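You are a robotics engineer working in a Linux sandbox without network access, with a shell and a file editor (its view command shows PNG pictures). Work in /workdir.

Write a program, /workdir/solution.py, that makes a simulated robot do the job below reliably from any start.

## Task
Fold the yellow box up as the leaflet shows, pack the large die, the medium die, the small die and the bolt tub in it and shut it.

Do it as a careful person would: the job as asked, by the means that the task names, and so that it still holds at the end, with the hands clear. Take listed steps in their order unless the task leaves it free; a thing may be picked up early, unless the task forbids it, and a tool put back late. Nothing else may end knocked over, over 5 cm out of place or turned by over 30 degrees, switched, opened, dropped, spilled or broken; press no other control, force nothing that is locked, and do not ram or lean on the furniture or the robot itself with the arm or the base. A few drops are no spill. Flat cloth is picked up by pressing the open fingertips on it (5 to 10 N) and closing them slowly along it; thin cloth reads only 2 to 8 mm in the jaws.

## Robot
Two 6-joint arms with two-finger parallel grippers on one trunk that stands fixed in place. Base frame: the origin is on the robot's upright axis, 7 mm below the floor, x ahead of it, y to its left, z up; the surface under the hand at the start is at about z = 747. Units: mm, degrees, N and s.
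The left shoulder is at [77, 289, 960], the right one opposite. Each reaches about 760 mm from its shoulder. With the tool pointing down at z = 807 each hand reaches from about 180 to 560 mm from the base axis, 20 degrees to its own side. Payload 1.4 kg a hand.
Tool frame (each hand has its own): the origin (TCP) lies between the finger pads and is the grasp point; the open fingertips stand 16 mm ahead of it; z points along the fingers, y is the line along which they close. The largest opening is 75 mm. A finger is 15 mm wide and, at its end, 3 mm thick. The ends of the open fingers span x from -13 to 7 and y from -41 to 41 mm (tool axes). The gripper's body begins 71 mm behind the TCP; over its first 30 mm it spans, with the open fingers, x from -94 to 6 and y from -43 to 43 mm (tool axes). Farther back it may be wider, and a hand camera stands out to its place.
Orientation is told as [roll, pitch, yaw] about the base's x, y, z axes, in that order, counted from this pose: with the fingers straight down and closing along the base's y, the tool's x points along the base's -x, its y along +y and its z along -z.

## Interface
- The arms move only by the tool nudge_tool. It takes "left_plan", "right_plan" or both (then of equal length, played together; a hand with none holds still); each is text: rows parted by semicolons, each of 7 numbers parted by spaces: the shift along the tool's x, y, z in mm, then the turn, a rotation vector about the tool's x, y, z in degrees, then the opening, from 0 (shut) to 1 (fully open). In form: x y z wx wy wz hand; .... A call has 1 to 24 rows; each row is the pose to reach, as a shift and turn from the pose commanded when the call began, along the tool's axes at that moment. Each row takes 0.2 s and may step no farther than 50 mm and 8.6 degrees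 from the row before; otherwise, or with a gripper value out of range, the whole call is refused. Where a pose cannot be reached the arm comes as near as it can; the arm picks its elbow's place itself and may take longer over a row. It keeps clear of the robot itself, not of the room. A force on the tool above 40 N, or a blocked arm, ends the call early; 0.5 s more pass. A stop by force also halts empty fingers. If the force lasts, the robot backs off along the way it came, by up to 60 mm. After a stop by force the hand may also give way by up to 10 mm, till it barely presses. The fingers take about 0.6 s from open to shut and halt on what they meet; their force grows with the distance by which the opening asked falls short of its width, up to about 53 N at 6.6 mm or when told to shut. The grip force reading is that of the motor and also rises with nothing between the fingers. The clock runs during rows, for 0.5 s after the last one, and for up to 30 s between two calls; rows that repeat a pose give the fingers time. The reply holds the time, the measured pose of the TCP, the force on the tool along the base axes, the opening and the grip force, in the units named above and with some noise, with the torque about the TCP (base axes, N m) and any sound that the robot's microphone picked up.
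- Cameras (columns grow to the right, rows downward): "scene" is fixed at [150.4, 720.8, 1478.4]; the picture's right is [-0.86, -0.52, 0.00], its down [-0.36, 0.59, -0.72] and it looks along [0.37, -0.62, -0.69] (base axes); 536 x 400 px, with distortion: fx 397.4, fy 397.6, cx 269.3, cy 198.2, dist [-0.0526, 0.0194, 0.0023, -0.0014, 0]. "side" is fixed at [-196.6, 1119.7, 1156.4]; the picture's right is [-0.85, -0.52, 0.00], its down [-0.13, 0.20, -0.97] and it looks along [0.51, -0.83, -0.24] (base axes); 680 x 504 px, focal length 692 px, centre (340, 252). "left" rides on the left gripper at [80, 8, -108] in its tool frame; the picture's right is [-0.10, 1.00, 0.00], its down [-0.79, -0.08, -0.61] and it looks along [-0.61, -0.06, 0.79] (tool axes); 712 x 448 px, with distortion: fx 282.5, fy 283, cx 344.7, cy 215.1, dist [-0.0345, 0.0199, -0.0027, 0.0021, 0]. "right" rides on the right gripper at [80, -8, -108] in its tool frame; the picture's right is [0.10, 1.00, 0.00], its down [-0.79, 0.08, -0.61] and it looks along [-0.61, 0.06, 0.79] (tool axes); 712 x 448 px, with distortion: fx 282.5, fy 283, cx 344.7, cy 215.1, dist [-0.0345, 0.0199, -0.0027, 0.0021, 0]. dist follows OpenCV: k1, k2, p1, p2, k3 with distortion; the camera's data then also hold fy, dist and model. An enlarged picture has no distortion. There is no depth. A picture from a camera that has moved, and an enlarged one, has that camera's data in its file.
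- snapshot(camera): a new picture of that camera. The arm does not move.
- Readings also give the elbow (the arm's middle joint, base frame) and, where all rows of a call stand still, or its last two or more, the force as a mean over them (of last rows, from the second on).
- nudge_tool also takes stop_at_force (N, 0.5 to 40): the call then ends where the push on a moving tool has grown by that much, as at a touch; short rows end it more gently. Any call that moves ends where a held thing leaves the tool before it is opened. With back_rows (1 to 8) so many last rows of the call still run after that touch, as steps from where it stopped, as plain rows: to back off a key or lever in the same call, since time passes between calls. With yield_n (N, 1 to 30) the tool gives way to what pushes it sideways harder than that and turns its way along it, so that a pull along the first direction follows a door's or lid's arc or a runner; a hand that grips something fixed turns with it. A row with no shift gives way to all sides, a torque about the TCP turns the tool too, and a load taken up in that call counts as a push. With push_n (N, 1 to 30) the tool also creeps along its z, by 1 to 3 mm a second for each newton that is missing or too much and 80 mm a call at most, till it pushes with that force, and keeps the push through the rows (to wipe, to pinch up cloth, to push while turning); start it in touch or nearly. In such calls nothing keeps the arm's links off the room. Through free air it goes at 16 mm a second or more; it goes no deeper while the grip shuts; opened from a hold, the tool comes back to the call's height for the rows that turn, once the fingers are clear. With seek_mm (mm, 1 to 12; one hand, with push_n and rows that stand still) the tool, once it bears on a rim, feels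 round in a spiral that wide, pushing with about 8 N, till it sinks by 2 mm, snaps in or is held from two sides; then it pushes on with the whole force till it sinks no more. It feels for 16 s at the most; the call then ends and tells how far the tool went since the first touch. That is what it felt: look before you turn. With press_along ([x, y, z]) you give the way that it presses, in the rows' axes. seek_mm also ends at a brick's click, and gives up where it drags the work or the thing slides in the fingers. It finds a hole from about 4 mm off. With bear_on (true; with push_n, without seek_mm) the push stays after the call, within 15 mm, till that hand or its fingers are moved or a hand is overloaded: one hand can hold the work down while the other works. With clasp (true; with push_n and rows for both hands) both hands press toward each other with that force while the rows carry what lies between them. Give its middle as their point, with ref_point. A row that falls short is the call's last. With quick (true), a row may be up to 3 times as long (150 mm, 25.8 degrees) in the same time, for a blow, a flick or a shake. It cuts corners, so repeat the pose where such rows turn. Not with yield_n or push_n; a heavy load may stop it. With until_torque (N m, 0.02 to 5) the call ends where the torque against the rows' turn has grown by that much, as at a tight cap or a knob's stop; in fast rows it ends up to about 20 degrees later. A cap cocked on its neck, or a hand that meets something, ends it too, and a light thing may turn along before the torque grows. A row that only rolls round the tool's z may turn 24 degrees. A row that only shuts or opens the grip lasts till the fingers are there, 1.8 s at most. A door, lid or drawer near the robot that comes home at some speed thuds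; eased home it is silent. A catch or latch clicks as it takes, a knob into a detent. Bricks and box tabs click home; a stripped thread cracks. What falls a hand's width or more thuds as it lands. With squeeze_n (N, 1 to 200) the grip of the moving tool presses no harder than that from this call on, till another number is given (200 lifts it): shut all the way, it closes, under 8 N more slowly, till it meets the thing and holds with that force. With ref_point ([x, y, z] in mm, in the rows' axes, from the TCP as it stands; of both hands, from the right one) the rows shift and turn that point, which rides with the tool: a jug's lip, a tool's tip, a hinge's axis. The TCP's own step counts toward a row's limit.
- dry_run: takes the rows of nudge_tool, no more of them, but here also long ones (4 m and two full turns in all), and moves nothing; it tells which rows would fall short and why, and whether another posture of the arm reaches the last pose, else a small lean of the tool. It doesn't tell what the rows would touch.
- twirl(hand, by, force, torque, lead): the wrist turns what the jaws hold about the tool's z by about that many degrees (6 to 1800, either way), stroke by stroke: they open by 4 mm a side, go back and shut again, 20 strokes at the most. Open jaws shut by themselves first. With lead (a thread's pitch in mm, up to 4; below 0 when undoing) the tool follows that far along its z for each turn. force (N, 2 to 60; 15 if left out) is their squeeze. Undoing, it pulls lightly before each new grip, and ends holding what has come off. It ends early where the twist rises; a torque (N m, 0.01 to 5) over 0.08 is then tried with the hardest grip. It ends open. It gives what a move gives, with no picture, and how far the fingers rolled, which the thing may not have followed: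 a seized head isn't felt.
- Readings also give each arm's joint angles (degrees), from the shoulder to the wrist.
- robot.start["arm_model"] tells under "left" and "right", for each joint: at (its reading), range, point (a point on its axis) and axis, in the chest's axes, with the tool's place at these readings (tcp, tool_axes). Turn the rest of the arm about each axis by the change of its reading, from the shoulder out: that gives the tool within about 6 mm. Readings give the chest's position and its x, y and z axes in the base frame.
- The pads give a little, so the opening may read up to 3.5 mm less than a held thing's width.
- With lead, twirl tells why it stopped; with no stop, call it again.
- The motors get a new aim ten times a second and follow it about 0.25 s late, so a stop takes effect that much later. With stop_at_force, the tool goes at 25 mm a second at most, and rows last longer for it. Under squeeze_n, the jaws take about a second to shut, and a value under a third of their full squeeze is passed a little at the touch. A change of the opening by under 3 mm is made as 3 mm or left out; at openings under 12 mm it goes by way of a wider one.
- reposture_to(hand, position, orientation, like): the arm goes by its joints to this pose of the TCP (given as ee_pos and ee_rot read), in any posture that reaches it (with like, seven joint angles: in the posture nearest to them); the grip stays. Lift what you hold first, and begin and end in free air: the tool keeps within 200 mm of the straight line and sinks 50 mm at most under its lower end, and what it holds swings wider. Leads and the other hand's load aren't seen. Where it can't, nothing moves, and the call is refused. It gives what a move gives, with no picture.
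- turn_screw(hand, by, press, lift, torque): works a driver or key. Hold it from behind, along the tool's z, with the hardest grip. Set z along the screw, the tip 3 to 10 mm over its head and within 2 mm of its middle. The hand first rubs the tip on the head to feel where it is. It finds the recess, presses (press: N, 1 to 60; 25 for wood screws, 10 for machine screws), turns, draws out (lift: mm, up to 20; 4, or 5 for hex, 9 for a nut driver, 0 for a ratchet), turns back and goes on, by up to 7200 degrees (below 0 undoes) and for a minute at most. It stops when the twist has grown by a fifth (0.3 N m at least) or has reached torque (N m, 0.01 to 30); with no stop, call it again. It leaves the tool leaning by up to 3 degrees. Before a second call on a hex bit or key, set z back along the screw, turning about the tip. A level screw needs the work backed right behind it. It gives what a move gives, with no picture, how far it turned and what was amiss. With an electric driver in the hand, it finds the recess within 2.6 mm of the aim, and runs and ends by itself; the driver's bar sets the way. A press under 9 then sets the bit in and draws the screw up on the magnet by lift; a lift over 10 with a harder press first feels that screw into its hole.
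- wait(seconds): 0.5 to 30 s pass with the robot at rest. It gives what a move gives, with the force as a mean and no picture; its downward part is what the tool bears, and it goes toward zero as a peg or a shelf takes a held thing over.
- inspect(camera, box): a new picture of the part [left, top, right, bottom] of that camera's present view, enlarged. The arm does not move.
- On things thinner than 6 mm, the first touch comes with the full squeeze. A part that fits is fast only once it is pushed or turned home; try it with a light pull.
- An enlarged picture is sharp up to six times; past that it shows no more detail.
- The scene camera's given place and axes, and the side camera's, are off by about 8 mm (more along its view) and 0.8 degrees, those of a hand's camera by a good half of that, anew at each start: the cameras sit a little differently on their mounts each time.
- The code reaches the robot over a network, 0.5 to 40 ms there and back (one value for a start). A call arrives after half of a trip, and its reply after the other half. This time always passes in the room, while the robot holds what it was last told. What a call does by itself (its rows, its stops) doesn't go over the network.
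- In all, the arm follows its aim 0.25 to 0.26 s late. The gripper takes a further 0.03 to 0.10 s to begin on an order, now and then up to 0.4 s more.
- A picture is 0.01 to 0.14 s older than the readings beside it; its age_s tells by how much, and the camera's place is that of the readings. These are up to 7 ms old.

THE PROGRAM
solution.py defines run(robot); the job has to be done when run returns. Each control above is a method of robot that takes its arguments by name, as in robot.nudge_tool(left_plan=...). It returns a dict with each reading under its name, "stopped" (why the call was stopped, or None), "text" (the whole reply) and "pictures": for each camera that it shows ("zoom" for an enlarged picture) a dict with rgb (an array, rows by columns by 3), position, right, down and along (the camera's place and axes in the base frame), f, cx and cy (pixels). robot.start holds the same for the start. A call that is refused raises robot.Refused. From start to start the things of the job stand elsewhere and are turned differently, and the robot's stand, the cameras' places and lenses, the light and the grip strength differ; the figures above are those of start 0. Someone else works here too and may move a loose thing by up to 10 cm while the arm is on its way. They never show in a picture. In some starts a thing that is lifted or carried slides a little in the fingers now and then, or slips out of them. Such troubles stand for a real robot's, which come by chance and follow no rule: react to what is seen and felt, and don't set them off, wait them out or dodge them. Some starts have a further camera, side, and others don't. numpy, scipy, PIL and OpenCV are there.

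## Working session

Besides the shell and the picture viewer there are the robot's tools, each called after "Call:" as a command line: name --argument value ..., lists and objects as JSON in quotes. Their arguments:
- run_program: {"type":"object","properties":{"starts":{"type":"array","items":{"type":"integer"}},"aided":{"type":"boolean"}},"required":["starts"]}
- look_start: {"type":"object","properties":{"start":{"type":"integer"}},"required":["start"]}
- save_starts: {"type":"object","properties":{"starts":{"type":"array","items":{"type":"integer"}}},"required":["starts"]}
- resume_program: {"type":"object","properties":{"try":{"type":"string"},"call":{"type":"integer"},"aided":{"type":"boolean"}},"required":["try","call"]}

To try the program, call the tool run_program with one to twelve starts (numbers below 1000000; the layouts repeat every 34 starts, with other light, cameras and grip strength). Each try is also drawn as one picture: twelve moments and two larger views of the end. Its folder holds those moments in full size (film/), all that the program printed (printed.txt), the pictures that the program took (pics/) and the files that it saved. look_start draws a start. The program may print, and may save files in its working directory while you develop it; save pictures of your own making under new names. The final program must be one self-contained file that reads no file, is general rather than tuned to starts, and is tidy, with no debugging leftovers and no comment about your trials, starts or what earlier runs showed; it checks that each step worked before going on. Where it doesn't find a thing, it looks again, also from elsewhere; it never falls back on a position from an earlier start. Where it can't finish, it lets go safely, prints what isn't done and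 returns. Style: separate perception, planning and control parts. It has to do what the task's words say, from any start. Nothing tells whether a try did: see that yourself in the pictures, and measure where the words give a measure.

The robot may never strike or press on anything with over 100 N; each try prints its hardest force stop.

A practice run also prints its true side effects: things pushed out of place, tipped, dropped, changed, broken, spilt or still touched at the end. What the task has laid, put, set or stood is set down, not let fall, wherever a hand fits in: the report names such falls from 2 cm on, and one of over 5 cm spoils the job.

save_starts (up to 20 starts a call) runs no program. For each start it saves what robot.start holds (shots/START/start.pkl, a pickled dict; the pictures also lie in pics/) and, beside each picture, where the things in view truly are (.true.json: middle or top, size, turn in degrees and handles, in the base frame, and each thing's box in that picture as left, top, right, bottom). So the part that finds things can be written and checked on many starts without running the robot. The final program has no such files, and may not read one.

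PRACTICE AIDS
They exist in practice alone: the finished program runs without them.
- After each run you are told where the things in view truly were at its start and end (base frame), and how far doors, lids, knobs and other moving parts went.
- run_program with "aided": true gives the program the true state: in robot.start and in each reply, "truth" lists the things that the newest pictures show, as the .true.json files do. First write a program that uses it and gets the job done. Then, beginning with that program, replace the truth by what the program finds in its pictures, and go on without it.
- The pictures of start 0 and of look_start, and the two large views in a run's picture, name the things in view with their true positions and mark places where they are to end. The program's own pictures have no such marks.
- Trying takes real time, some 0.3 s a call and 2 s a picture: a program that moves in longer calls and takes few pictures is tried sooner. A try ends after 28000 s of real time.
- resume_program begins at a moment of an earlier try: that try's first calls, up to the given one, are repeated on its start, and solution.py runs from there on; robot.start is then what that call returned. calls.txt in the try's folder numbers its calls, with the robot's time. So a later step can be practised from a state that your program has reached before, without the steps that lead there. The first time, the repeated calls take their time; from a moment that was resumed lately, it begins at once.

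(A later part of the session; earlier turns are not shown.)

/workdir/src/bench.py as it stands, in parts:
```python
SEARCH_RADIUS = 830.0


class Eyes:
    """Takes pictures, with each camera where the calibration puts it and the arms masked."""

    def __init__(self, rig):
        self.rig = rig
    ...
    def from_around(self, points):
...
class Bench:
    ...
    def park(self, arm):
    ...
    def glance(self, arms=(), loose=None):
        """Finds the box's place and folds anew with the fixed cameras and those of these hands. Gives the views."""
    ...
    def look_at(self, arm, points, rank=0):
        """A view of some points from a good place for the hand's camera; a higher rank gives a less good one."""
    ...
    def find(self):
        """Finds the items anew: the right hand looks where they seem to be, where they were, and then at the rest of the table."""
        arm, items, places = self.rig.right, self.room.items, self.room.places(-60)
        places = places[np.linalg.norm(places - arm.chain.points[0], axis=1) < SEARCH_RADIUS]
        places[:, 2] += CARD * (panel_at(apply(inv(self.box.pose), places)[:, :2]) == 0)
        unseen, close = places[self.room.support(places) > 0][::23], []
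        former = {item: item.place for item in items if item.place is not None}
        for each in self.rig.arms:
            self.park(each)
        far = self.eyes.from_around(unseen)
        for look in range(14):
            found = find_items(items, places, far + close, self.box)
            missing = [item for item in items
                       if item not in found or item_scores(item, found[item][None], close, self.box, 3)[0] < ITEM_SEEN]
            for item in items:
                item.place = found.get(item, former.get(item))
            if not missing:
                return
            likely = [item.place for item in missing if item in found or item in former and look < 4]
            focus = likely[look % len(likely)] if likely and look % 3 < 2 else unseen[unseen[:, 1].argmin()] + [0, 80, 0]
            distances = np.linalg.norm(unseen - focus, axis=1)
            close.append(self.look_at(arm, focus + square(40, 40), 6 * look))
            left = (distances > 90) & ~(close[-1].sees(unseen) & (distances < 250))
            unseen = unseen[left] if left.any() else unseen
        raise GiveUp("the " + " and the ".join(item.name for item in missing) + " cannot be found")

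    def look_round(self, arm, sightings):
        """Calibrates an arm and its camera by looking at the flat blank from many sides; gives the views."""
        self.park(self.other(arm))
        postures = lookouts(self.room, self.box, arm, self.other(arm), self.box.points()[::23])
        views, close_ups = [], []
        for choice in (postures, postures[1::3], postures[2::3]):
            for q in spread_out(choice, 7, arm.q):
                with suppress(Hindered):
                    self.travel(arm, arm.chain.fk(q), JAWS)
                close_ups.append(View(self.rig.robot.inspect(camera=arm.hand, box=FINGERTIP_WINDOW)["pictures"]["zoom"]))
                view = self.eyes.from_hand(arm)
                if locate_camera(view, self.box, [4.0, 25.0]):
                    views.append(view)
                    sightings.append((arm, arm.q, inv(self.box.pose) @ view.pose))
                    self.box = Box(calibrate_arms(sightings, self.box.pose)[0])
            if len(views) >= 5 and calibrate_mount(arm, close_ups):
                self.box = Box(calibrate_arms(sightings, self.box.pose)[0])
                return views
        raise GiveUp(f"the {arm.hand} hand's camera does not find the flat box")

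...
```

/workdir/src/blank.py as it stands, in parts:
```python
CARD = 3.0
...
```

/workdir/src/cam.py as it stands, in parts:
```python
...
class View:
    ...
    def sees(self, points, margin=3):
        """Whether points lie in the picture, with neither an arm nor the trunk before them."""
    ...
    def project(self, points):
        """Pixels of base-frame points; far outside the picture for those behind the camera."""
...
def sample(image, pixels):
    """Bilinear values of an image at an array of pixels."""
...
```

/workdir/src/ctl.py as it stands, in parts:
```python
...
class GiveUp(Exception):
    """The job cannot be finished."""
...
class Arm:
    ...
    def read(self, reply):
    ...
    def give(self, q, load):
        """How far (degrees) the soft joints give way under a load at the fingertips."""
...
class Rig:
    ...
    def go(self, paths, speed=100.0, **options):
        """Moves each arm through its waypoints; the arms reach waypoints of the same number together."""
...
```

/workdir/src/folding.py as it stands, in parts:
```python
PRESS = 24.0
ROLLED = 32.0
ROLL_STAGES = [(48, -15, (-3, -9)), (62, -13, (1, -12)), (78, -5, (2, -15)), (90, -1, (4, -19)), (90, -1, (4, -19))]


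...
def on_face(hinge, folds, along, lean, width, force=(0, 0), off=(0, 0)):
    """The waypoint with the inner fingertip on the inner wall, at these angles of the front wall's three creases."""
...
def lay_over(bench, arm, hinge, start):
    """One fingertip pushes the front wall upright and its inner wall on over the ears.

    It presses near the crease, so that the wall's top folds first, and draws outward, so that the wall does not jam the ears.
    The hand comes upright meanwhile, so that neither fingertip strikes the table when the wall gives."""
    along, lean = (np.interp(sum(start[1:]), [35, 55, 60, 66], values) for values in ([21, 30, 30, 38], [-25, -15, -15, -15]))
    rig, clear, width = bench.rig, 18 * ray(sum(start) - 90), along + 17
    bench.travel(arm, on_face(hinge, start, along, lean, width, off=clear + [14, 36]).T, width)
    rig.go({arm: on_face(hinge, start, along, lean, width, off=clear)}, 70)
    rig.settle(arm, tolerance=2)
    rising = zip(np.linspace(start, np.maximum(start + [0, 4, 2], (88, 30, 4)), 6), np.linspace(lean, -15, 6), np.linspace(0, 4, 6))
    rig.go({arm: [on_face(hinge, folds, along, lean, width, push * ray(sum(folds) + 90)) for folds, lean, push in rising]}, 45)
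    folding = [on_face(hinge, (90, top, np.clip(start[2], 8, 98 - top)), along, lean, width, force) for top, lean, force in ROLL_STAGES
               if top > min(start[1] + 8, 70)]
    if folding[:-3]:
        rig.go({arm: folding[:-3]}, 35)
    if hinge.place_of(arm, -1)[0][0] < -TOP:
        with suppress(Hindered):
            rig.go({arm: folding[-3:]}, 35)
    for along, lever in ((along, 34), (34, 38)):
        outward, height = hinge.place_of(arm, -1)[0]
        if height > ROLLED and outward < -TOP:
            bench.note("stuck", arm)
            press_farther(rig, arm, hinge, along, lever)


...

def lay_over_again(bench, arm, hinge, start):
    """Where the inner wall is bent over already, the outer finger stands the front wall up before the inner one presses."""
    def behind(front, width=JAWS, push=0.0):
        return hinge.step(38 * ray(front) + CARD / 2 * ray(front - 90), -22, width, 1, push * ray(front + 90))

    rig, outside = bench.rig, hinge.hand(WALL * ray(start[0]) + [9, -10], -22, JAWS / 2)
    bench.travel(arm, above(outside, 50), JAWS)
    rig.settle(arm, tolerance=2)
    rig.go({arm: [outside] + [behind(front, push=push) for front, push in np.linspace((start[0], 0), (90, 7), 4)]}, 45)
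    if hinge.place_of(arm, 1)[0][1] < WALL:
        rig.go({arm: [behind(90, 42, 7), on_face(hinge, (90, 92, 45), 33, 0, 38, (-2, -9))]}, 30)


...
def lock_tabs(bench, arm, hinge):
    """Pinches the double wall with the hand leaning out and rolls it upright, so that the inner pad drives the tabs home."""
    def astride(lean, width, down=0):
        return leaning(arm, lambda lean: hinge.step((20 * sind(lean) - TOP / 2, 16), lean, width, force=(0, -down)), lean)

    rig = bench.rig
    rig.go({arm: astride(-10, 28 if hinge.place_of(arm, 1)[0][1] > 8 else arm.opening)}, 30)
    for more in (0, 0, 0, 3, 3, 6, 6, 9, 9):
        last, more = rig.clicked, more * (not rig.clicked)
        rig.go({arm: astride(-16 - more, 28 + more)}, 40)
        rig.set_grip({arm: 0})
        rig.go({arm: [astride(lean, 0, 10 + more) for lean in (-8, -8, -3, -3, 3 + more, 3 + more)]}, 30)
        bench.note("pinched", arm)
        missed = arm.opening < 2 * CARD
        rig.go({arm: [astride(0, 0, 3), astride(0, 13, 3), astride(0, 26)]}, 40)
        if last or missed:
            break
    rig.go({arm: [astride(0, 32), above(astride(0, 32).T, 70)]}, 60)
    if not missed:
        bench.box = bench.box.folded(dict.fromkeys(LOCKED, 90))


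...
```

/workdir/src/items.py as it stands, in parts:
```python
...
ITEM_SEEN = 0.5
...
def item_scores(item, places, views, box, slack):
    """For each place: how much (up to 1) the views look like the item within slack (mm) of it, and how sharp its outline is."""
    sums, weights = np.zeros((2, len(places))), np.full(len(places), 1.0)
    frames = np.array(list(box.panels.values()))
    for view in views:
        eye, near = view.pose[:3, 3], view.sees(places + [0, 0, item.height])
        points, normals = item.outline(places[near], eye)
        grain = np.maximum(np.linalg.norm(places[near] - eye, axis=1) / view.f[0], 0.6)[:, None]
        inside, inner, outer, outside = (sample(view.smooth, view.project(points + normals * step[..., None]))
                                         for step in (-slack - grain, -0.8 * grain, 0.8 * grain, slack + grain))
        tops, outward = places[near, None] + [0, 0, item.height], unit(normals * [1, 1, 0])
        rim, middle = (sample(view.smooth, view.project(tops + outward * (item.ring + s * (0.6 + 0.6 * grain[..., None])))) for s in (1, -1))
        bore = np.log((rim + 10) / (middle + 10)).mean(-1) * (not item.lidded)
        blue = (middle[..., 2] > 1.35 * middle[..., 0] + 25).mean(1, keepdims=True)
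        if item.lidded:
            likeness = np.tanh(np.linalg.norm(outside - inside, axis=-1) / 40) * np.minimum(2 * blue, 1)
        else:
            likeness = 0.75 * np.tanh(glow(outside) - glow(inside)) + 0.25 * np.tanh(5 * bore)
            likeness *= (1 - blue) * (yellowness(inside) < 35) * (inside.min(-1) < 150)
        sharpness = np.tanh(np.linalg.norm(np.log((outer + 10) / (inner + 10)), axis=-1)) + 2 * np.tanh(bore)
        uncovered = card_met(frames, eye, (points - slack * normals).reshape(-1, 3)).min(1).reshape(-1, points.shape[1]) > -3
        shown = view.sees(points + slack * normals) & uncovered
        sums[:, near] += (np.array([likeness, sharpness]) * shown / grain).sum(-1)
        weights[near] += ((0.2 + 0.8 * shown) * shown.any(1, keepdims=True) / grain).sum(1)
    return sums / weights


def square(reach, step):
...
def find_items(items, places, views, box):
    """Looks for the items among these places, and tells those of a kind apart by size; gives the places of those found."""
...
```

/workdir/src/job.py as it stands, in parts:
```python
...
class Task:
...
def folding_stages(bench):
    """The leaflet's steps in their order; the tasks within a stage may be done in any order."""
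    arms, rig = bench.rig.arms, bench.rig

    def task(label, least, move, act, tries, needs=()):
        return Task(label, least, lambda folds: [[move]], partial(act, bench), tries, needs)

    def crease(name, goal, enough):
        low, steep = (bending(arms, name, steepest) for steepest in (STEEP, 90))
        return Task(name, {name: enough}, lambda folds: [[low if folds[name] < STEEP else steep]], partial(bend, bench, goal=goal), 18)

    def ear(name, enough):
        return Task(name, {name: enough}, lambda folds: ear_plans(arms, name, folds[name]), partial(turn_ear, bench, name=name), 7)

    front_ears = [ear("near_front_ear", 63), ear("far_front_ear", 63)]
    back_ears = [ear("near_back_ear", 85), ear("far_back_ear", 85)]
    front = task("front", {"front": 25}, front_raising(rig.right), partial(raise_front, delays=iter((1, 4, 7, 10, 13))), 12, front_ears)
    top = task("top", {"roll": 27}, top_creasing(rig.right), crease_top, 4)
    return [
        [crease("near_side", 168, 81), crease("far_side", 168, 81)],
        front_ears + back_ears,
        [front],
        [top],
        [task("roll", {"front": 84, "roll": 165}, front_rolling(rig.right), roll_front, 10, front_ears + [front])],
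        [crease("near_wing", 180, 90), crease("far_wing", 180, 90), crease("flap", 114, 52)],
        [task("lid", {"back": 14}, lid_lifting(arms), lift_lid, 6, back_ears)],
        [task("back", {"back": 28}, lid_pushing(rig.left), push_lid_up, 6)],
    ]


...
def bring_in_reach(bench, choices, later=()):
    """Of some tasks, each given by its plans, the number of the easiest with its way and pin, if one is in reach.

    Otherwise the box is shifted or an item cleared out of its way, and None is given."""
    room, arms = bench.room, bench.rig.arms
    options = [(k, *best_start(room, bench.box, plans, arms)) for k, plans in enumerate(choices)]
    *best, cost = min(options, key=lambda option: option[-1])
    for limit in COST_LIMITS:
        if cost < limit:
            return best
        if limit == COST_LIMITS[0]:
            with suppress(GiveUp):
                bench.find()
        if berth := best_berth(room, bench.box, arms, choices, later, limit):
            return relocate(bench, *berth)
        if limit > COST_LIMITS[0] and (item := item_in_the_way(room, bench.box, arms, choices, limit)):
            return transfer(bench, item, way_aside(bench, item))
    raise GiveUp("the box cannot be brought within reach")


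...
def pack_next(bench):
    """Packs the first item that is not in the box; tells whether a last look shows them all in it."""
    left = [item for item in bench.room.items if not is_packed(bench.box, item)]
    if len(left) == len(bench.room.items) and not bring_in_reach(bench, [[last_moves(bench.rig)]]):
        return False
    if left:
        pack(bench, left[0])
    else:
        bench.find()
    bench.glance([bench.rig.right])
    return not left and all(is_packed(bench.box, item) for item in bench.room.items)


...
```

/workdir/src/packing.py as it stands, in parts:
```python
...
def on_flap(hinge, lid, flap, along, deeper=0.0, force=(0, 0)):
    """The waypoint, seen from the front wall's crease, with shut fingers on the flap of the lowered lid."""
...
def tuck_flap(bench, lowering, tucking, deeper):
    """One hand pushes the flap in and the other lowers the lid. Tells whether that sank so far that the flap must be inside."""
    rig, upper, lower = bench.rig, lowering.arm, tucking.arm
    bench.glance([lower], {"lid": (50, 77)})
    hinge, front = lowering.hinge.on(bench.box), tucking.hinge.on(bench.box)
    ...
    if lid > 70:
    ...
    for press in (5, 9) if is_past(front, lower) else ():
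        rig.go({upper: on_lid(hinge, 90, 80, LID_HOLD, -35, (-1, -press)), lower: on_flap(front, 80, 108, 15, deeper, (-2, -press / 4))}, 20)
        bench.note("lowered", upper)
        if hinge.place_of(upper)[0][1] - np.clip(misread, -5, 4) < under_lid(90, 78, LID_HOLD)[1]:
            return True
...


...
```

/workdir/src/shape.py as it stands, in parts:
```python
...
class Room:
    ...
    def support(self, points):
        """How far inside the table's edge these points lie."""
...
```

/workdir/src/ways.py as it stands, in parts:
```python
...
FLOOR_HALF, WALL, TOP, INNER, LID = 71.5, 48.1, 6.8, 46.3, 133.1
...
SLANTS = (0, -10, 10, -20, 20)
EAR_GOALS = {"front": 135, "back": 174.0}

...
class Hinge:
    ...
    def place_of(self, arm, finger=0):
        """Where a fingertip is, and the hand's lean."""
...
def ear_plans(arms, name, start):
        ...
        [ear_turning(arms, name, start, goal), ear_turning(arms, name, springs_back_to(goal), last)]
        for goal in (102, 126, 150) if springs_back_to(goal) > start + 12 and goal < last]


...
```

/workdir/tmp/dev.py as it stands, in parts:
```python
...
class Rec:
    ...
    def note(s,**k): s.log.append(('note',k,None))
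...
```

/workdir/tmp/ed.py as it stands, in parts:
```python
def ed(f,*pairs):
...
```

View /workdir/tmp/m.png

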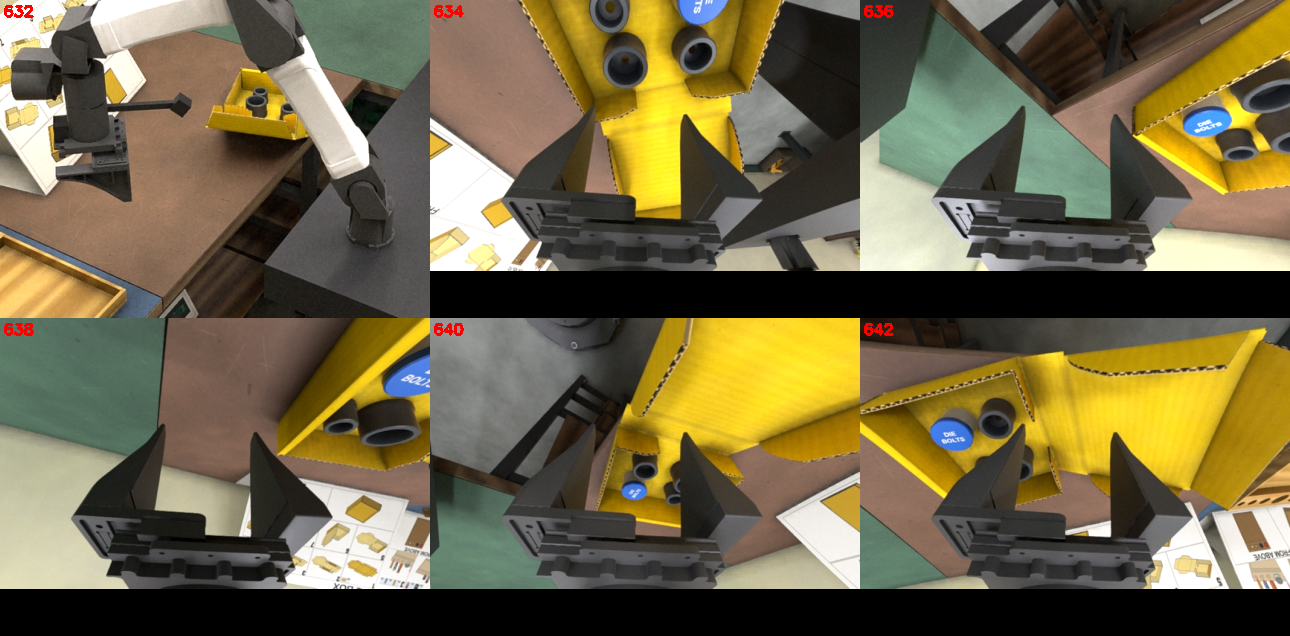

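```bash
cd /workdir; cat tmp/ed.py; cat > tmp/e.py <<'E'
exec(open('tmp/ed.py').read())
ed('ways','"front": 135,','"front": 160.0,'," and goal < last]","]")
ed('job','[ear("near_front_ear", 63), ear("far_front_ear", 63)]','[ear("near_front_ear", 75), ear("far_front_ear", 75)]',
'''    """Packs the first item that is not in the box; tells whether a last look shows them all in it."""''',
'''    """Packs the first item that is not in the box; tells whether all have been seen in it, and a last look shows none outside."""''',
'''    else:
        bench.find()
    bench.glance([bench.rig.right])''','''    else:
        with suppress(GiveUp):
            bench.find()
    bench.glance([bench.rig.right])''')
ed('folding',', (90, -1, (4, -19)), (90, -1, (4, -19))]',', (90, -1, (3, -15))]',
('    if folding[:-3]:','def lay_over_again'),
'''    if folding[:-2]:
        rig.go({arm: folding[:-2]}, 35)
    bear_down(rig, arm, hinge, folding[-2:])
    for along, lever in ((along, 33), (33, 36)):
        if is_on_inner_wall(hinge, arm, ROLLED):
            bench.note("stuck", arm)
            press_farther(rig, arm, hinge, along, lever)


def is_on_inner_wall(hinge, arm, least_height):
    outward, height = hinge.place_of(arm, -1)[0]
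    return outward < -TOP and height > least_height


def bear_down(rig, arm, hinge, steps):
    """Presses harder step by step, and no harder than it takes to make the inner wall give."""
    with suppress(Hindered):
        for step in steps:
            if is_on_inner_wall(hinge, arm, ROLLED - 10):
                rig.go({arm: step}, 35)


def press_farther(rig, arm, hinge, along, lever):
    """Where the inner wall has stayed level: eases off, which frees the ears under it, and presses farther from its crease."""
    rig.go({arm: [on_face(hinge, (90, 90, 0), along, -12, along + 17), on_face(hinge, (90, 83, 0), lever, -15, lever + 17, (-4, 0))]}, 35)
    bear_down(rig, arm, hinge, [on_face(hinge, (90, 90, 8), lever, lean, lever + 17, force) for lean, force in LEVER_STAGES])


''',
'ROLLED = 32.0\n','ROLLED = 32.0\nLEVER_STAGES = [(-13, (-3, -9)), (-8, (-1, -11)), (-4, (1, -12.5)), (-1, (2, -14))]\n',
'for more in (0, 0, 0, 3, 3, 6, 6, 9, 9):','for more in (0, 0, 0, 3, 3, 6, 6, 9, 9, 3, 0):',
'missed = arm.opening < 2 * CARD','missed = not 2 * CARD < arm.opening < INNER / 2')
ed('bench',('        unseen, close = places','    def look_round'),
'''        unseen, close, foci = places[self.room.support(places) > 0][::23], [], []
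        former = {item: item.place for item in items if item.place is not None}
        for each in self.rig.arms:
            self.park(each)
        far = self.eyes.from_around(unseen)
        for look in range(16):
            found = find_items(items, places, far + close, self.box)
            missing = [item for item in items
                       if item not in found or item_scores(item, found[item][None], close, self.box, 3)[0] < ITEM_SEEN]
            for item in items:
                item.place = found.get(item, former.get(item))
            if not missing:
                return
            for mistaken in (found[item] for item in missing if item in found and visits(found[item], foci) > 2):
                places = places[np.linalg.norm(places - mistaken, axis=1) > 25]
            guesses = [known[item] for known in (former, found) for item in missing if item in known and visits(known[item], foci) < 3]
            focus = unseen[unseen[:, 1].argmin()] + [0, 80, 0]
            if guesses and look % 3 < 2:
                focus = min(guesses, key=lambda guess: visits(guess, foci))
            close.append(self.look_at(arm, focus + square(40, 40), 12 * visits(focus, foci)))
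            foci.append(focus)
            distances = np.linalg.norm(unseen - focus, axis=1)
            left = (distances > 90) & ~(close[-1].sees(unseen) & (distances < 250))
            unseen = unseen[left] if left.any() else unseen
        for item in missing:
            item.place = former.get(item)
        raise GiveUp("the " + " and the ".join(item.name for item in missing) + " cannot be found")

''',
'the right hand looks where they seem to be, where they were, and then at the rest of the table.','the right hand looks where they were, where they seem to be, and at the rest of the table.',
'SEARCH_RADIUS = 830.0\n','''SEARCH_RADIUS = 830.0


def visits(place, foci):
    """How often a place has been looked at."""
    return sum(np.linalg.norm(place - focus) < 30 for focus in foci)
''')
ed('items','''        rim, middle = (sample(view.smooth, view.project(tops + outward * (item.ring + s * (0.6 + 0.6 * grain[..., None])))) for s in (1, -1))
''','''        margin = 0.6 + 0.6 * grain[..., None]
        rim, middle = (sample(view.smooth, view.project(tops + outward * (item.ring + step))) for step in (margin, -margin))
''')
ed('packing','''(-1, -press)), lower: on_flap(front, 80''','''(-1, -press)),
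                lower: on_flap(front, 80''')
E
python tmp/e.py; grep -n -A6 "def rays" src/cam.py; sed -n '/^def lay_over(/,/^def lay_over_again/p' src/folding.py | tail -36 | cut -c1-90
```

```text
def ed(f,*pairs):
    p=f if '/' in f else f'/workdir/src/{f}.py'; s=open(p).read()
    for a,b in zip(pairs[::2],pairs[1::2]):
        if isinstance(a,tuple):
            i=s.index(a[0]); j=s.index(a[1],i) if a[1] else len(s); s=s[:i]+b+s[j:]
        else:
            assert s.count(a)==1,(f,a,s.count(a)); s=s.replace(a,b)
    open(p,'w').write(s)
48:    def rays(self, pixels):
49-        seen = (np.asarray(pixels, float) - self.centre) / self.f
50-        xy = seen.copy()
51-        for _ in range(12):
52-            xy += seen - self.distort(xy)
53-        return unit(np.concatenate([xy, np.ones_like(xy[..., :1])], -1) @ self.pose[:3, :3].T)
54-
    bench.travel(arm, on_face(hinge, start, along, lean, width, off=clear + [14, 36]).T, w
    rig.go({arm: on_face(hinge, start, along, lean, width, off=clear)}, 70)
    rig.settle(arm, tolerance=2)
    rising = zip(np.linspace(start, np.maximum(start + [0, 4, 2], (88, 30, 4)), 6), np.lin
    rig.go({arm: [on_face(hinge, folds, along, lean, width, push * ray(sum(folds) + 90)) f
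    folding = [on_face(hinge, (90, top, np.clip(start[2], 8, 98 - top)), along, lean, widt
               if top > min(start[1] + 8, 70)]
    if folding[:-2]:
        rig.go({arm: folding[:-2]}, 35)
    bear_down(rig, arm, hinge, folding[-2:])
    for along, lever in ((along, 33), (33, 36)):
        if is_on_inner_wall(hinge, arm, ROLLED):
            bench.note("stuck", arm)
            press_farther(rig, arm, hinge, along, lever)


def is_on_inner_wall(hinge, arm, least_height):
    outward, height = hinge.place_of(arm, -1)[0]
    return outward < -TOP and height > least_height


def bear_down(rig, arm, hinge, steps):
    """Presses harder step by step, and no harder than it takes to make the inner wall giv
    with suppress(Hindered):
        for step in steps:
            if is_on_inner_wall(hinge, arm, ROLLED - 10):
                rig.go({arm: step}, 35)


def press_farther(rig, arm, hinge, along, lever):
    """Where the inner wall has stayed level: eases off, which frees the ears under it, an
    rig.go({arm: [on_face(hinge, (90, 90, 0), along, -12, along + 17), on_face(hinge, (90,
    bear_down(rig, arm, hinge, [on_face(hinge, (90, 90, 8), lever, lean, lever + 17, force


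def lay_over_again(bench, arm, hinge, start):
```

```bash
cd /workdir; sed -i '48,54d' src/cam.py; python tmp/mk.py final; python tmp/un.py; python tmp/mk.py NOTES=0
```

```text
2619 lines
unused def run
['run']
long [] comments ['# ====================================================================================================', '# Models: poses, the arms, the box and the room', '# ====================================================================================================', '# ====================================================================================================', '# Perception: the box, the table and the items in the pictures, and the calibration', '# ====================================================================================================', '# ====================================================================================================', '# Planning: free routes, ways to make each move, and places for the box and the items', '# ====================================================================================================', '# ====================================================================================================', '# Control: the soft arms, and the moves that fold, pack and shut the box', '# ====================================================================================================', '# ====================================================================================================', '# The job: the steps in their order, each checked before the next', '# ===================================================================================================='] prints 3
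2795 lines
```

Call:
run_program --starts '[612,617,619,622,623,624,625,626,627,628,629,630]' --aided true

```text
start 612: the program ran to its end; ended at 1805 s after 851 calls; force stops 2, the hardest at 53 N; side effects: none; picture: runs/157_start612/film.png
truly, at the start (base frame, mm): yellow box middle [499.0, 177.0, 748.0], turned 2.0 degrees; large die middle [520.0, -139.0, 763.0], turned 152.0 degrees; yellow box inside top [498.0, 179.0, 750.0], turned 2.0 degrees; medium die middle [669.0, -88.0, 762.0], turned -169.0 degrees; small die middle [420.0, -53.0, 761.0], turned -62.0 degrees; bolt tub middle [431.0, -197.0, 762.0], turned 60.0 degrees; yellow box left front ear middle [391.0, 77.0, 748.0], turned to -0.0 degrees (shut 90.0, open 0.0); yellow box left side middle [388.0, 174.0, 748.0], turned to 0.0 degrees (shut 90.0, open 0.0); yellow box left back ear middle [386.0, 270.0, 748.0], turned to 0.0 degrees (shut 90.0, open 0.0); yellow box front wall middle [501.0, 82.0, 748.0], turned to -0.0 degrees (shut 90.0, open 0.0); yellow box wall top middle [502.0, 54.0, 748.0], turned to -0.0 degrees (shut 90.0, open 0.0); yellow box inner wall middle [503.0, 27.0, 748.0], turned to 0.0 degrees (shut 90.0, open 0.0); yellow box left lid wing middle [393.0, 364.0, 748.0], turned to 0.0 degrees (shut 90.0, open 0.0); yellow box back wall middle [496.0, 273.0, 748.0], turned to -0.0 degrees (shut 90.0, open 0.0); yellow box lid middle [494.0, 364.0, 748.0], turned to -0.0 degrees (shut 90.0, open 0.0)
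truly, at the end (base frame, mm): yellow box middle [379.0, 80.0, 748.0], turned -10.0 degrees; large die middle [350.0, 111.0, 766.0], turned 2.0 degrees; yellow box inside top [379.0, 81.0, 750.0], turned -10.0 degrees; medium die middle [417.0, 100.0, 765.0], turned -124.0 degrees; small die middle [410.0, 54.0, 764.0], turned 168.0 degrees; bolt tub middle [338.0, 60.0, 765.0], turned 139.0 degrees; yellow box left back ear middle [332.0, 157.0, 773.0], turned to 89.8 degrees (shut 90.0, open 0.0); yellow box back wall middle [392.0, 151.0, 773.0], turned to 87.8 degrees (shut 90.0, open 0.0); yellow box right back ear middle [450.0, 136.0, 773.0], turned to 89.9 degrees (shut 90.0, open 0.0); yellow box left lid wing middle [301.0, 99.0, 775.0], turned to 94.7 degrees (shut 90.0, open 0.0); yellow box lid middle [380.0, 87.0, 793.0], turned to 95.1 degrees (shut 90.0, open 0.0); yellow box left side middle [294.0, 95.0, 773.0], turned to 89.7 degrees (shut 90.0, open 0.0); caddy middle [454.0, 693.0, 760.0], turned -83.0 degrees; yellow box right lid wing middle [459.0, 70.0, 775.0], turned to 95.5 degrees (shut 90.0, open 0.0); yellow box right side middle [464.0, 64.0, 773.0], turned to 89.7 degrees (shut 90.0, open 0.0); yellow box wall top middle [367.0, 12.0, 796.0], turned to 91.4 degrees (shut 90.0, open 0.0)
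truly, parts that move: yellow box left front ear turns from 90 (shut) to 0 (open) degrees: -0 at the start, -16.3 to 159.5 on the way, 89.6 at the end; yellow box left side turns from 90 (shut) to 0 (open) degrees: 0 at the start, 0 to 142.7 on the way, 89.7 at the end; yellow box left back ear turns from 90 (shut) to 0 (open) degrees: 0 at the start, -16.4 to 164.3 on the way, 89.8 at the end; yellow box front wall turns from 90 (shut) to 0 (open) degrees: -0 at the start, -6.2 to 92.2 on the way, 89.4 at the end; yellow box wall top turns from 90 (shut) to 0 (open) degrees: -0 at the start, -0.2 to 97.3 on the way, 91.4 at the end; yellow box inner wall turns from 90 (shut) to 0 (open) degrees: 0 at the start, 0 to 102.9 on the way, 87.8 at the end; yellow box left lid wing turns from 90 (shut) to 0 (open) degrees: 0 at the start, 0 to 161.5 on the way, 94.7 at the end; yellow box back wall turns from 90 (shut) to 0 (open) degrees: -0 at the start, -0.9 to 90.7 on the way, 87.8 at the end
Trying again: stopped in row 3 (left hand): the force on the tool passed its limit at 47 N (the readings are from after the 
Trying again: stopped in row 2 (left hand): the force on the tool passed its limit at 53 N (the readings are from after the 
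Trying again: something is in the left hand's way
The box is folded, packed and shut.

start 617: the program ran to its end; ended at 1840 s after 892 calls; force stops 1, the hardest at 43 N; side effects: none; picture: runs/157_start617/film.png
truly, at the start (base frame, mm): yellow box middle [435.0, 94.0, 736.0], turned -28.0 degrees; large die middle [593.0, -89.0, 751.0], turned 166.0 degrees; yellow box inside top [436.0, 96.0, 737.0], turned -28.0 degrees; medium die middle [335.0, -105.0, 749.0], turned -46.0 degrees; small die middle [478.0, -168.0, 748.0], turned -178.0 degrees; bolt tub middle [626.0, -168.0, 750.0], turned 85.0 degrees; yellow box left side middle [337.0, 146.0, 736.0], turned to 0.0 degrees (shut 90.0, open 0.0); yellow box left back ear middle [382.0, 230.0, 736.0], turned to 0.0 degrees (shut 90.0, open 0.0); yellow box left front ear middle [292.0, 59.0, 736.0], turned to -0.0 degrees (shut 90.0, open 0.0); yellow box back wall middle [480.0, 179.0, 736.0], turned to -0.0 degrees (shut 90.0, open 0.0); yellow box front wall middle [391.0, 9.0, 736.0], turned to -0.0 degrees (shut 90.0, open 0.0); yellow box wall top middle [378.0, -15.0, 736.0], turned to -0.0 degrees (shut 90.0, open 0.0); yellow box inner wall middle [366.0, -39.0, 736.0], turned to 0.0 degrees (shut 90.0, open 0.0); yellow box left lid wing middle [435.0, 308.0, 736.0], turned to 0.0 degrees (shut 90.0, open 0.0); yellow box right side middle [533.0, 43.0, 736.0], turned to 0.0 degrees (shut 90.0, open 0.0); yellow box lid middle [522.0, 259.0, 736.0], turned to -0.0 degrees (shut 90.0, open 0.0)
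truly, at the end (base frame, mm): yellow box middle [394.0, 20.0, 736.0], turned -1.0 degrees; large die middle [427.0, 45.0, 754.0], turned 174.0 degrees; yellow box inside top [394.0, 22.0, 737.0], turned -1.0 degrees; medium die middle [357.0, 50.0, 752.0], turned 24.0 degrees; small die middle [429.0, -4.0, 751.0], turned -90.0 degrees; bolt tub middle [355.0, -3.0, 753.0], turned 65.0 degrees; yellow box left back ear middle [336.0, 89.0, 759.0], turned to 90.3 degrees (shut 90.0, open 0.0); yellow box back wall middle [395.0, 93.0, 760.0], turned to 87.6 degrees (shut 90.0, open 0.0); yellow box right back ear middle [454.0, 87.0, 760.0], turned to 91.0 degrees (shut 90.0, open 0.0); caddy middle [516.0, 643.0, 747.0], turned -93.0 degrees; yellow box left front ear middle [336.0, -47.0, 759.0], turned to 89.6 degrees (shut 90.0, open 0.0); yellow box left lid wing middle [313.0, 26.0, 763.0], turned to 94.7 degrees (shut 90.0, open 0.0); yellow box wall top middle [393.0, -48.0, 784.0], turned to 90.5 degrees (shut 90.0, open 0.0); yellow box left side middle [308.0, 21.0, 760.0], turned to 91.5 degrees (shut 90.0, open 0.0); yellow box lid middle [394.0, 27.0, 781.0], turned to 94.7 degrees (shut 90.0, open 0.0); yellow box front wall middle [393.0, -52.0, 760.0], turned to 89.4 degrees (shut 90.0, open 0.0)
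truly, parts that move: yellow box left side turns from 90 (shut) to 0 (open) degrees: 0 at the start, 0 to 147.1 on the way, 91.5 at the end; yellow box left back ear turns from 90 (shut) to 0 (open) degrees: 0 at the start, -23.9 to 164 on the way, 90.3 at the end; yellow box left front ear turns from 90 (shut) to 0 (open) degrees: -0 at the start, -23.7 to 159.8 on the way, 89.6 at the end; yellow box back wall turns from 90 (shut) to 0 (open) degrees: -0 at the start, -1.8 to 90.6 on the way, 87.6 at the end; yellow box front wall turns from 90 (shut) to 0 (open) degrees: -0 at the start, -5.8 to 91.5 on the way, 89.4 at the end; yellow box wall top turns from 90 (shut) to 0 (open) degrees: -0 at the start, -0.3 to 98.3 on the way, 90.5 at the end; yellow box inner wall turns from 90 (shut) to 0 (open) degrees: 0 at the start, -2.2 to 101.9 on the way, 88.6 at the end; yellow box left lid wing turns from 90 (shut) to 0 (open) degrees: 0 at the start, 0 to 162.8 on the way, 94.7 at the end
Trying again: stopped in row 24 (left hand): the force on the tool passed its limit at 43 N (the readings are from after the
Trying again: the large die is not in the hand
Trying again: the bolt tub is not where it was
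Trying again: the bolt tub is not in the hand
The box is folded, packed and shut.

start 619: the program ran to its end; ended at 1656 s after 764 calls; force stops 0; side effects: none; picture: runs/157_start619/film.png
truly, at the start (base frame, mm): yellow box middle [483.0, 167.0, 750.0], turned 19.0 degrees; large die middle [570.0, -85.0, 765.0], turned 109.0 degrees; yellow box inside top [483.0, 169.0, 751.0], turned 19.0 degrees; medium die middle [538.0, -234.0, 763.0], turned 4.0 degrees; small die middle [447.0, -81.0, 762.0], turned 117.0 degrees; bolt tub middle [356.0, -157.0, 764.0], turned 23.0 degrees; yellow box left side middle [379.0, 132.0, 750.0], turned to 0.0 degrees (shut 90.0, open 0.0); yellow box left front ear middle [410.0, 40.0, 750.0], turned to -0.0 degrees (shut 90.0, open 0.0); yellow box left back ear middle [348.0, 222.0, 750.0], turned to 0.0 degrees (shut 90.0, open 0.0); yellow box front wall middle [514.0, 76.0, 750.0], turned to -0.0 degrees (shut 90.0, open 0.0); yellow box wall top middle [523.0, 51.0, 750.0], turned to -0.0 degrees (shut 90.0, open 0.0); yellow box back wall middle [453.0, 258.0, 750.0], turned to -0.0 degrees (shut 90.0, open 0.0); yellow box left lid wing middle [328.0, 315.0, 750.0], turned to 0.0 degrees (shut 90.0, open 0.0); yellow box inner wall middle [531.0, 25.0, 750.0], turned to 0.0 degrees (shut 90.0, open 0.0); yellow box lid middle [424.0, 344.0, 750.0], turned to -0.0 degrees (shut 90.0, open 0.0); yellow box right side middle [588.0, 203.0, 750.0], turned to 0.0 degrees (shut 90.0, open 0.0)
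truly, at the end (base frame, mm): yellow box middle [374.0, 32.0, 750.0], turned 9.0 degrees; large die middle [405.0, 62.0, 768.0], turned 179.0 degrees; yellow box inside top [374.0, 34.0, 751.0], turned 9.0 degrees; medium die middle [334.0, 56.0, 766.0], turned -92.0 degrees; small die middle [412.0, 15.0, 765.0], turned -154.0 degrees; bolt tub middle [341.0, 6.0, 767.0], turned 123.0 degrees; yellow box left back ear middle [304.0, 90.0, 774.0], turned to 90.3 degrees (shut 90.0, open 0.0); yellow box back wall middle [362.0, 104.0, 774.0], turned to 87.6 degrees (shut 90.0, open 0.0); yellow box right back ear middle [422.0, 109.0, 774.0], turned to 90.2 degrees (shut 90.0, open 0.0); yellow box lid middle [373.0, 39.0, 796.0], turned to 94.4 degrees (shut 90.0, open 0.0); yellow box left front ear middle [328.0, -44.0, 774.0], turned to 89.6 degrees (shut 90.0, open 0.0); yellow box left lid wing middle [294.0, 24.0, 777.0], turned to 95.1 degrees (shut 90.0, open 0.0); yellow box left side middle [288.0, 18.0, 774.0], turned to 89.7 degrees (shut 90.0, open 0.0); yellow box wall top middle [385.0, -35.0, 798.0], turned to 91.0 degrees (shut 90.0, open 0.0); yellow box front wall middle [385.0, -39.0, 774.0], turned to 89.4 degrees (shut 90.0, open 0.0); yellow box inner wall middle [384.0, -32.0, 774.0], turned to 88.2 degrees (shut 90.0, open 0.0)
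truly, parts that move: yellow box left side turns from 90 (shut) to 0 (open) degrees: 0 at the start, 0 to 141.5 on the way, 89.7 at the end; yellow box left front ear turns from 90 (shut) to 0 (open) degrees: -0 at the start, -14.1 to 159.4 on the way, 89.6 at the end; yellow box left back ear turns from 90 (shut) to 0 (open) degrees: 0 at the start, -14 to 163.9 on the way, 90.3 at the end; yellow box front wall turns from 90 (shut) to 0 (open) degrees: -0 at the start, -7.1 to 90.5 on the way, 89.4 at the end; yellow box wall top turns from 90 (shut) to 0 (open) degrees: -0 at the start, -0.3 to 96.8 on the way, 91 at the end; yellow box back wall turns from 90 (shut) to 0 (open) degrees: -0 at the start, -0.7 to 90.6 on the way, 87.6 at the end; yellow box left lid wing turns from 90 (shut) to 0 (open) degrees: 0 at the start, 0 to 161.6 on the way, 95.1 at the end; yellow box inner wall turns from 90 (shut) to 0 (open) degrees: 0 at the start, 0 to 99.6 on the way, 88.2 at the end
The box is folded, packed and shut.

start 622: the program ran to its end; ended at 1712 s after 847 calls; force stops 0; side effects: none; picture: runs/157_start622/film.png
truly, at the start (base frame, mm): yellow box middle [433.0, 79.0, 733.0], turned 8.0 degrees; large die middle [606.0, -165.0, 748.0], turned -45.0 degrees; yellow box inside top [433.0, 81.0, 734.0], turned 8.0 degrees; medium die middle [403.0, -212.0, 746.0], turned 47.0 degrees; small die middle [490.0, -215.0, 745.0], turned 85.0 degrees; bolt tub middle [366.0, -135.0, 747.0], turned 47.0 degrees; yellow box left side middle [324.0, 64.0, 733.0], turned to 0.0 degrees (shut 90.0, open 0.0); yellow box left front ear middle [337.0, -32.0, 733.0], turned to -0.0 degrees (shut 90.0, open 0.0); yellow box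 left back ear middle [311.0, 159.0, 733.0], turned to 0.0 degrees (shut 90.0, open 0.0); yellow box front wall middle [446.0, -15.0, 733.0], turned to -0.0 degrees (shut 90.0, open 0.0); yellow box wall top middle [450.0, -43.0, 733.0], turned to -0.0 degrees (shut 90.0, open 0.0); yellow box back wall middle [420.0, 174.0, 733.0], turned to -0.0 degrees (shut 90.0, open 0.0); yellow box inner wall middle [454.0, -69.0, 733.0], turned to 0.0 degrees (shut 90.0, open 0.0); yellow box left lid wing middle [309.0, 253.0, 733.0], turned to 0.0 degrees (shut 90.0, open 0.0); yellow box lid middle [408.0, 264.0, 733.0], turned to -0.0 degrees (shut 90.0, open 0.0); yellow box right side middle [543.0, 94.0, 733.0], turned to 0.0 degrees (shut 90.0, open 0.0)
truly, at the end (base frame, mm): yellow box middle [412.0, 6.0, 733.0], turned 21.0 degrees; large die middle [433.0, 45.0, 751.0], turned 45.0 degrees; yellow box inside top [411.0, 7.0, 734.0], turned 21.0 degrees; medium die middle [367.0, 16.0, 749.0], turned -13.0 degrees; small die middle [453.0, -4.0, 748.0], turned -155.0 degrees; bolt tub middle [385.0, -32.0, 750.0], turned -123.0 degrees; caddy middle [451.0, 637.0, 744.0], turned -90.0 degrees; yellow box right back ear middle [443.0, 91.0, 757.0], turned to 90.1 degrees (shut 90.0, open 0.0); yellow box back wall middle [386.0, 73.0, 757.0], turned to 87.6 degrees (shut 90.0, open 0.0); yellow box left back ear middle [332.0, 48.0, 757.0], turned to 90.1 degrees (shut 90.0, open 0.0); yellow box right lid wing middle [484.0, 39.0, 759.0], turned to 97.8 degrees (shut 90.0, open 0.0); yellow box right side middle [493.0, 37.0, 757.0], turned to 89.7 degrees (shut 90.0, open 0.0); yellow box lid middle [409.0, 12.0, 777.0], turned to 95.2 degrees (shut 90.0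, open 0.0); die box leaflet middle [730.0, 159.0, 864.0], turned -89.0 degrees; yellow box left front ear middle [383.0, -79.0, 757.0], turned to 89.6 degrees (shut 90.0, open 0.0)
truly, parts that move: yellow box left side turns from 90 (shut) to 0 (open) degrees: 0 at the start, 0 to 142 on the way, 89.7 at the end; yellow box left front ear turns from 90 (shut) to 0 (open) degrees: -0 at the start, -14.3 to 160.1 on the way, 89.6 at the end; yellow box left back ear turns from 90 (shut) to 0 (open) degrees: 0 at the start, -14.3 to 165.3 on the way, 90.1 at the end; yellow box front wall turns from 90 (shut) to 0 (open) degrees: -0 at the start, -7.3 to 90.5 on the way, 89.4 at the end; yellow box wall top turns from 90 (shut) to 0 (open) degrees: -0 at the start, -0 to 97.5 on the way, 90.9 at the end; yellow box back wall turns from 90 (shut) to 0 (open) degrees: -0 at the start, -5.7 to 90.6 on the way, 87.6 at the end; yellow box inner wall turns from 90 (shut) to 0 (open) degrees: 0 at the start, 0 to 104.8 on the way, 88.3 at the end; yellow box left lid wing turns from 90 (shut) to 0 (open) degrees: 0 at the start, 0 to 163.4 on the way, 95.5 at the end
Trying again: something is in the right hand's way
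The box is folded, packed and shut.

start 623: the program ran to its end; ended at 2311 s after 1131 calls; force stops 1, the hardest at 49 N; side effects: none; picture: runs/157_start623/film.png
truly, at the start (base frame, mm): yellow box middle [326.0, 104.0, 744.0], turned 50.0 degrees; large die middle [511.0, -81.0, 759.0], turned 87.0 degrees; yellow box inside top [325.0, 105.0, 746.0], turned 50.0 degrees; medium die middle [616.0, -60.0, 758.0], turned -134.0 degrees; small die middle [412.0, -118.0, 757.0], turned 33.0 degrees; bolt tub middle [475.0, -171.0, 758.0], turned -154.0 degrees; yellow box back wall middle [252.0, 165.0, 744.0], turned to -0.0 degrees (shut 90.0, open 0.0); yellow box right side middle [396.0, 189.0, 744.0], turned to 0.0 degrees (shut 90.0, open 0.0); yellow box front wall middle [400.0, 43.0, 744.0], turned to -0.0 degrees (shut 90.0, open 0.0); yellow box left side middle [256.0, 19.0, 744.0], turned to 0.0 degrees (shut 90.0, open 0.0); yellow box right back ear middle [323.0, 250.0, 744.0], turned to 0.0 degrees (shut 90.0, open 0.0); yellow box left back ear middle [182.0, 80.0, 744.0], turned to 0.0 degrees (shut 90.0, open 0.0); yellow box wall top middle [421.0, 26.0, 744.0], turned to -0.0 degrees (shut 90.0, open 0.0); yellow box left front ear middle [331.0, -43.0, 744.0], turned to -0.0 degrees (shut 90.0, open 0.0); yellow box right front ear middle [472.0, 127.0, 744.0], turned to -0.0 degrees (shut 90.0, open 0.0); yellow box lid middle [182.0, 223.0, 744.0], turned to -0.0 degrees (shut 90.0, open 0.0)
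truly, at the end (base frame, mm): yellow box middle [390.0, 38.0, 744.0], turned 30.0 degrees; large die middle [339.0, 45.0, 762.0], turned 127.0 degrees; yellow box inside top [389.0, 39.0, 746.0], turned 30.0 degrees; medium die middle [404.0, 74.0, 761.0], turned -76.0 degrees; small die middle [368.0, 1.0, 760.0], turned -144.0 degrees; bolt tub middle [432.0, 33.0, 761.0], turned -45.0 degrees; caddy middle [5.0, 512.0, 756.0], turned -52.0 degrees; yellow box back wall middle [354.0, 101.0, 768.0], turned to 87.5 degrees (shut 90.0, open 0.0); die box leaflet middle [549.0, 248.0, 875.0], turned -43.0 degrees; yellow box right back ear middle [407.0, 126.0, 768.0], turned to 89.5 degrees (shut 90.0, open 0.0); yellow box left back ear middle [305.0, 68.0, 768.0], turned to 89.6 degrees (shut 90.0, open 0.0); caddy leaflet middle [179.0, 764.0, 875.0], turned -52.0 degrees; yellow box left front ear middle [375.0, -50.0, 768.0], turned to 89.6 degrees (shut 90.0, open 0.0); yellow box lid middle [386.0, 44.0, 790.0], turned to 94.5 degrees (shut 90.0, open 0.0); yellow box right lid wing middle [458.0, 82.0, 772.0], turned to 93.1 degrees (shut 90.0, open 0.0); yellow box right side middle [464.0, 80.0, 768.0], turned to 91.4 degrees (shut 90.0, open 0.0)
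truly, parts that move: yellow box back wall turns from 90 (shut) to 0 (open) degrees: -0 at the start, -1.1 to 90.6 on the way, 87.5 at the end; yellow box right side turns from 90 (shut) to 0 (open) degrees: 0 at the start, 0 to 141.7 on the way, 91.4 at the end; yellow box front wall turns from 90 (shut) to 0 (open) degrees: -0 at the start, -6 to 91.2 on the way, 89.4 at the end; yellow box left side turns from 90 (shut) to 0 (open) degrees: 0 at the start, 0 to 145.6 on the way, 91.3 at the end; yellow box right back ear turns from 90 (shut) to 0 (open) degrees: 0 at the start, -11.9 to 163.4 on the way, 89.5 at the end; yellow box left back ear turns from 90 (shut) to 0 (open) degrees: 0 at the start, -19.9 to 166.1 on the way, 89.6 at the end; yellow box wall top turns from 90 (shut) to 0 (open) degrees: -0 at the start, -0 to 98.6 on the way, 92.6 at the end; yellow box left front ear turns from 90 (shut) to 0 (open) degrees: -0 at the start, -19.8 to 159.4 on the way, 89.6 at the end
Trying again: stopped in row 8 (left hand): the force on the tool passed its limit at 49 N (the readings are from after the 
The box is folded, packed and shut.

start 624: the program ran to its end; ended at 1619 s after 812 calls; force stops 0; side effects: none; picture: runs/157_start624/film.png
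truly, at the start (base frame, mm): yellow box middle [395.0, 254.0, 741.0], turned -3.0 degrees; large die middle [540.0, -135.0, 756.0], turned 143.0 degrees; yellow box inside top [395.0, 255.0, 743.0], turned -3.0 degrees; medium die middle [334.0, 40.0, 755.0], turned 6.0 degrees; small die middle [411.0, -119.0, 754.0], turned -93.0 degrees; bolt tub middle [296.0, -226.0, 755.0], turned 148.0 degrees; yellow box left side middle [284.0, 260.0, 741.0], turned to -0.0 degrees (shut 90.0, open 0.0); yellow box left front ear middle [279.0, 162.0, 741.0], turned to -0.0 degrees (shut 90.0, open 0.0); yellow box front wall middle [390.0, 158.0, 741.0], turned to -0.0 degrees (shut 90.0, open 0.0); yellow box wall top middle [388.0, 131.0, 741.0], turned to 0.0 degrees (shut 90.0, open 0.0); yellow box inner wall middle [387.0, 104.0, 741.0], turned to 0.0 degrees (shut 90.0, open 0.0); yellow box left back ear middle [290.0, 355.0, 741.0], turned to 0.0 degrees (shut 90.0, open 0.0); yellow box back wall middle [400.0, 349.0, 741.0], turned to -0.0 degrees (shut 90.0, open 0.0); yellow box right side middle [505.0, 248.0, 741.0], turned to 0.0 degrees (shut 90.0, open 0.0); yellow box right front ear middle [500.0, 151.0, 741.0], turned to -0.0 degrees (shut 90.0, open 0.0); yellow box right back ear middle [510.0, 343.0, 741.0], turned to 0.0 degrees (shut 90.0, open 0.0)
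truly, at the end (base frame, mm): yellow box middle [420.0, 43.0, 741.0], turned 20.0 degrees; large die middle [379.0, 55.0, 759.0], turned -18.0 degrees; yellow box inside top [420.0, 45.0, 743.0], turned 20.0 degrees; medium die middle [461.0, 32.0, 758.0], turned 158.0 degrees; small die middle [395.0, 3.0, 757.0], turned 15.0 degrees; bolt tub middle [440.0, 78.0, 758.0], turned 158.0 degrees; caddy middle [361.0, 690.0, 753.0], turned -86.0 degrees; yellow box right back ear middle [453.0, 128.0, 765.0], turned to 89.8 degrees (shut 90.0, open 0.0); yellow box back wall middle [396.0, 111.0, 765.0], turned to 87.6 degrees (shut 90.0, open 0.0); yellow box left back ear middle [341.0, 87.0, 765.0], turned to 89.7 degrees (shut 90.0, open 0.0); yellow box lid middle [418.0, 50.0, 786.0], turned to 95.2 degrees (shut 90.0, open 0.0); yellow box right lid wing middle [494.0, 75.0, 768.0], turned to 96.8 degrees (shut 90.0, open 0.0); yellow box right side middle [502.0, 73.0, 765.0], turned to 89.7 degrees (shut 90.0, open 0.0); yellow box left front ear middle [390.0, -41.0, 765.0], turned to 89.6 degrees (shut 90.0, open 0.0); yellow box left lid wing middle [343.0, 20.0, 768.0], turned to 93.8 degrees (shut 90.0, open 0.0); die box leaflet middle [691.0, 150.0, 872.0], turned -84.0 degrees
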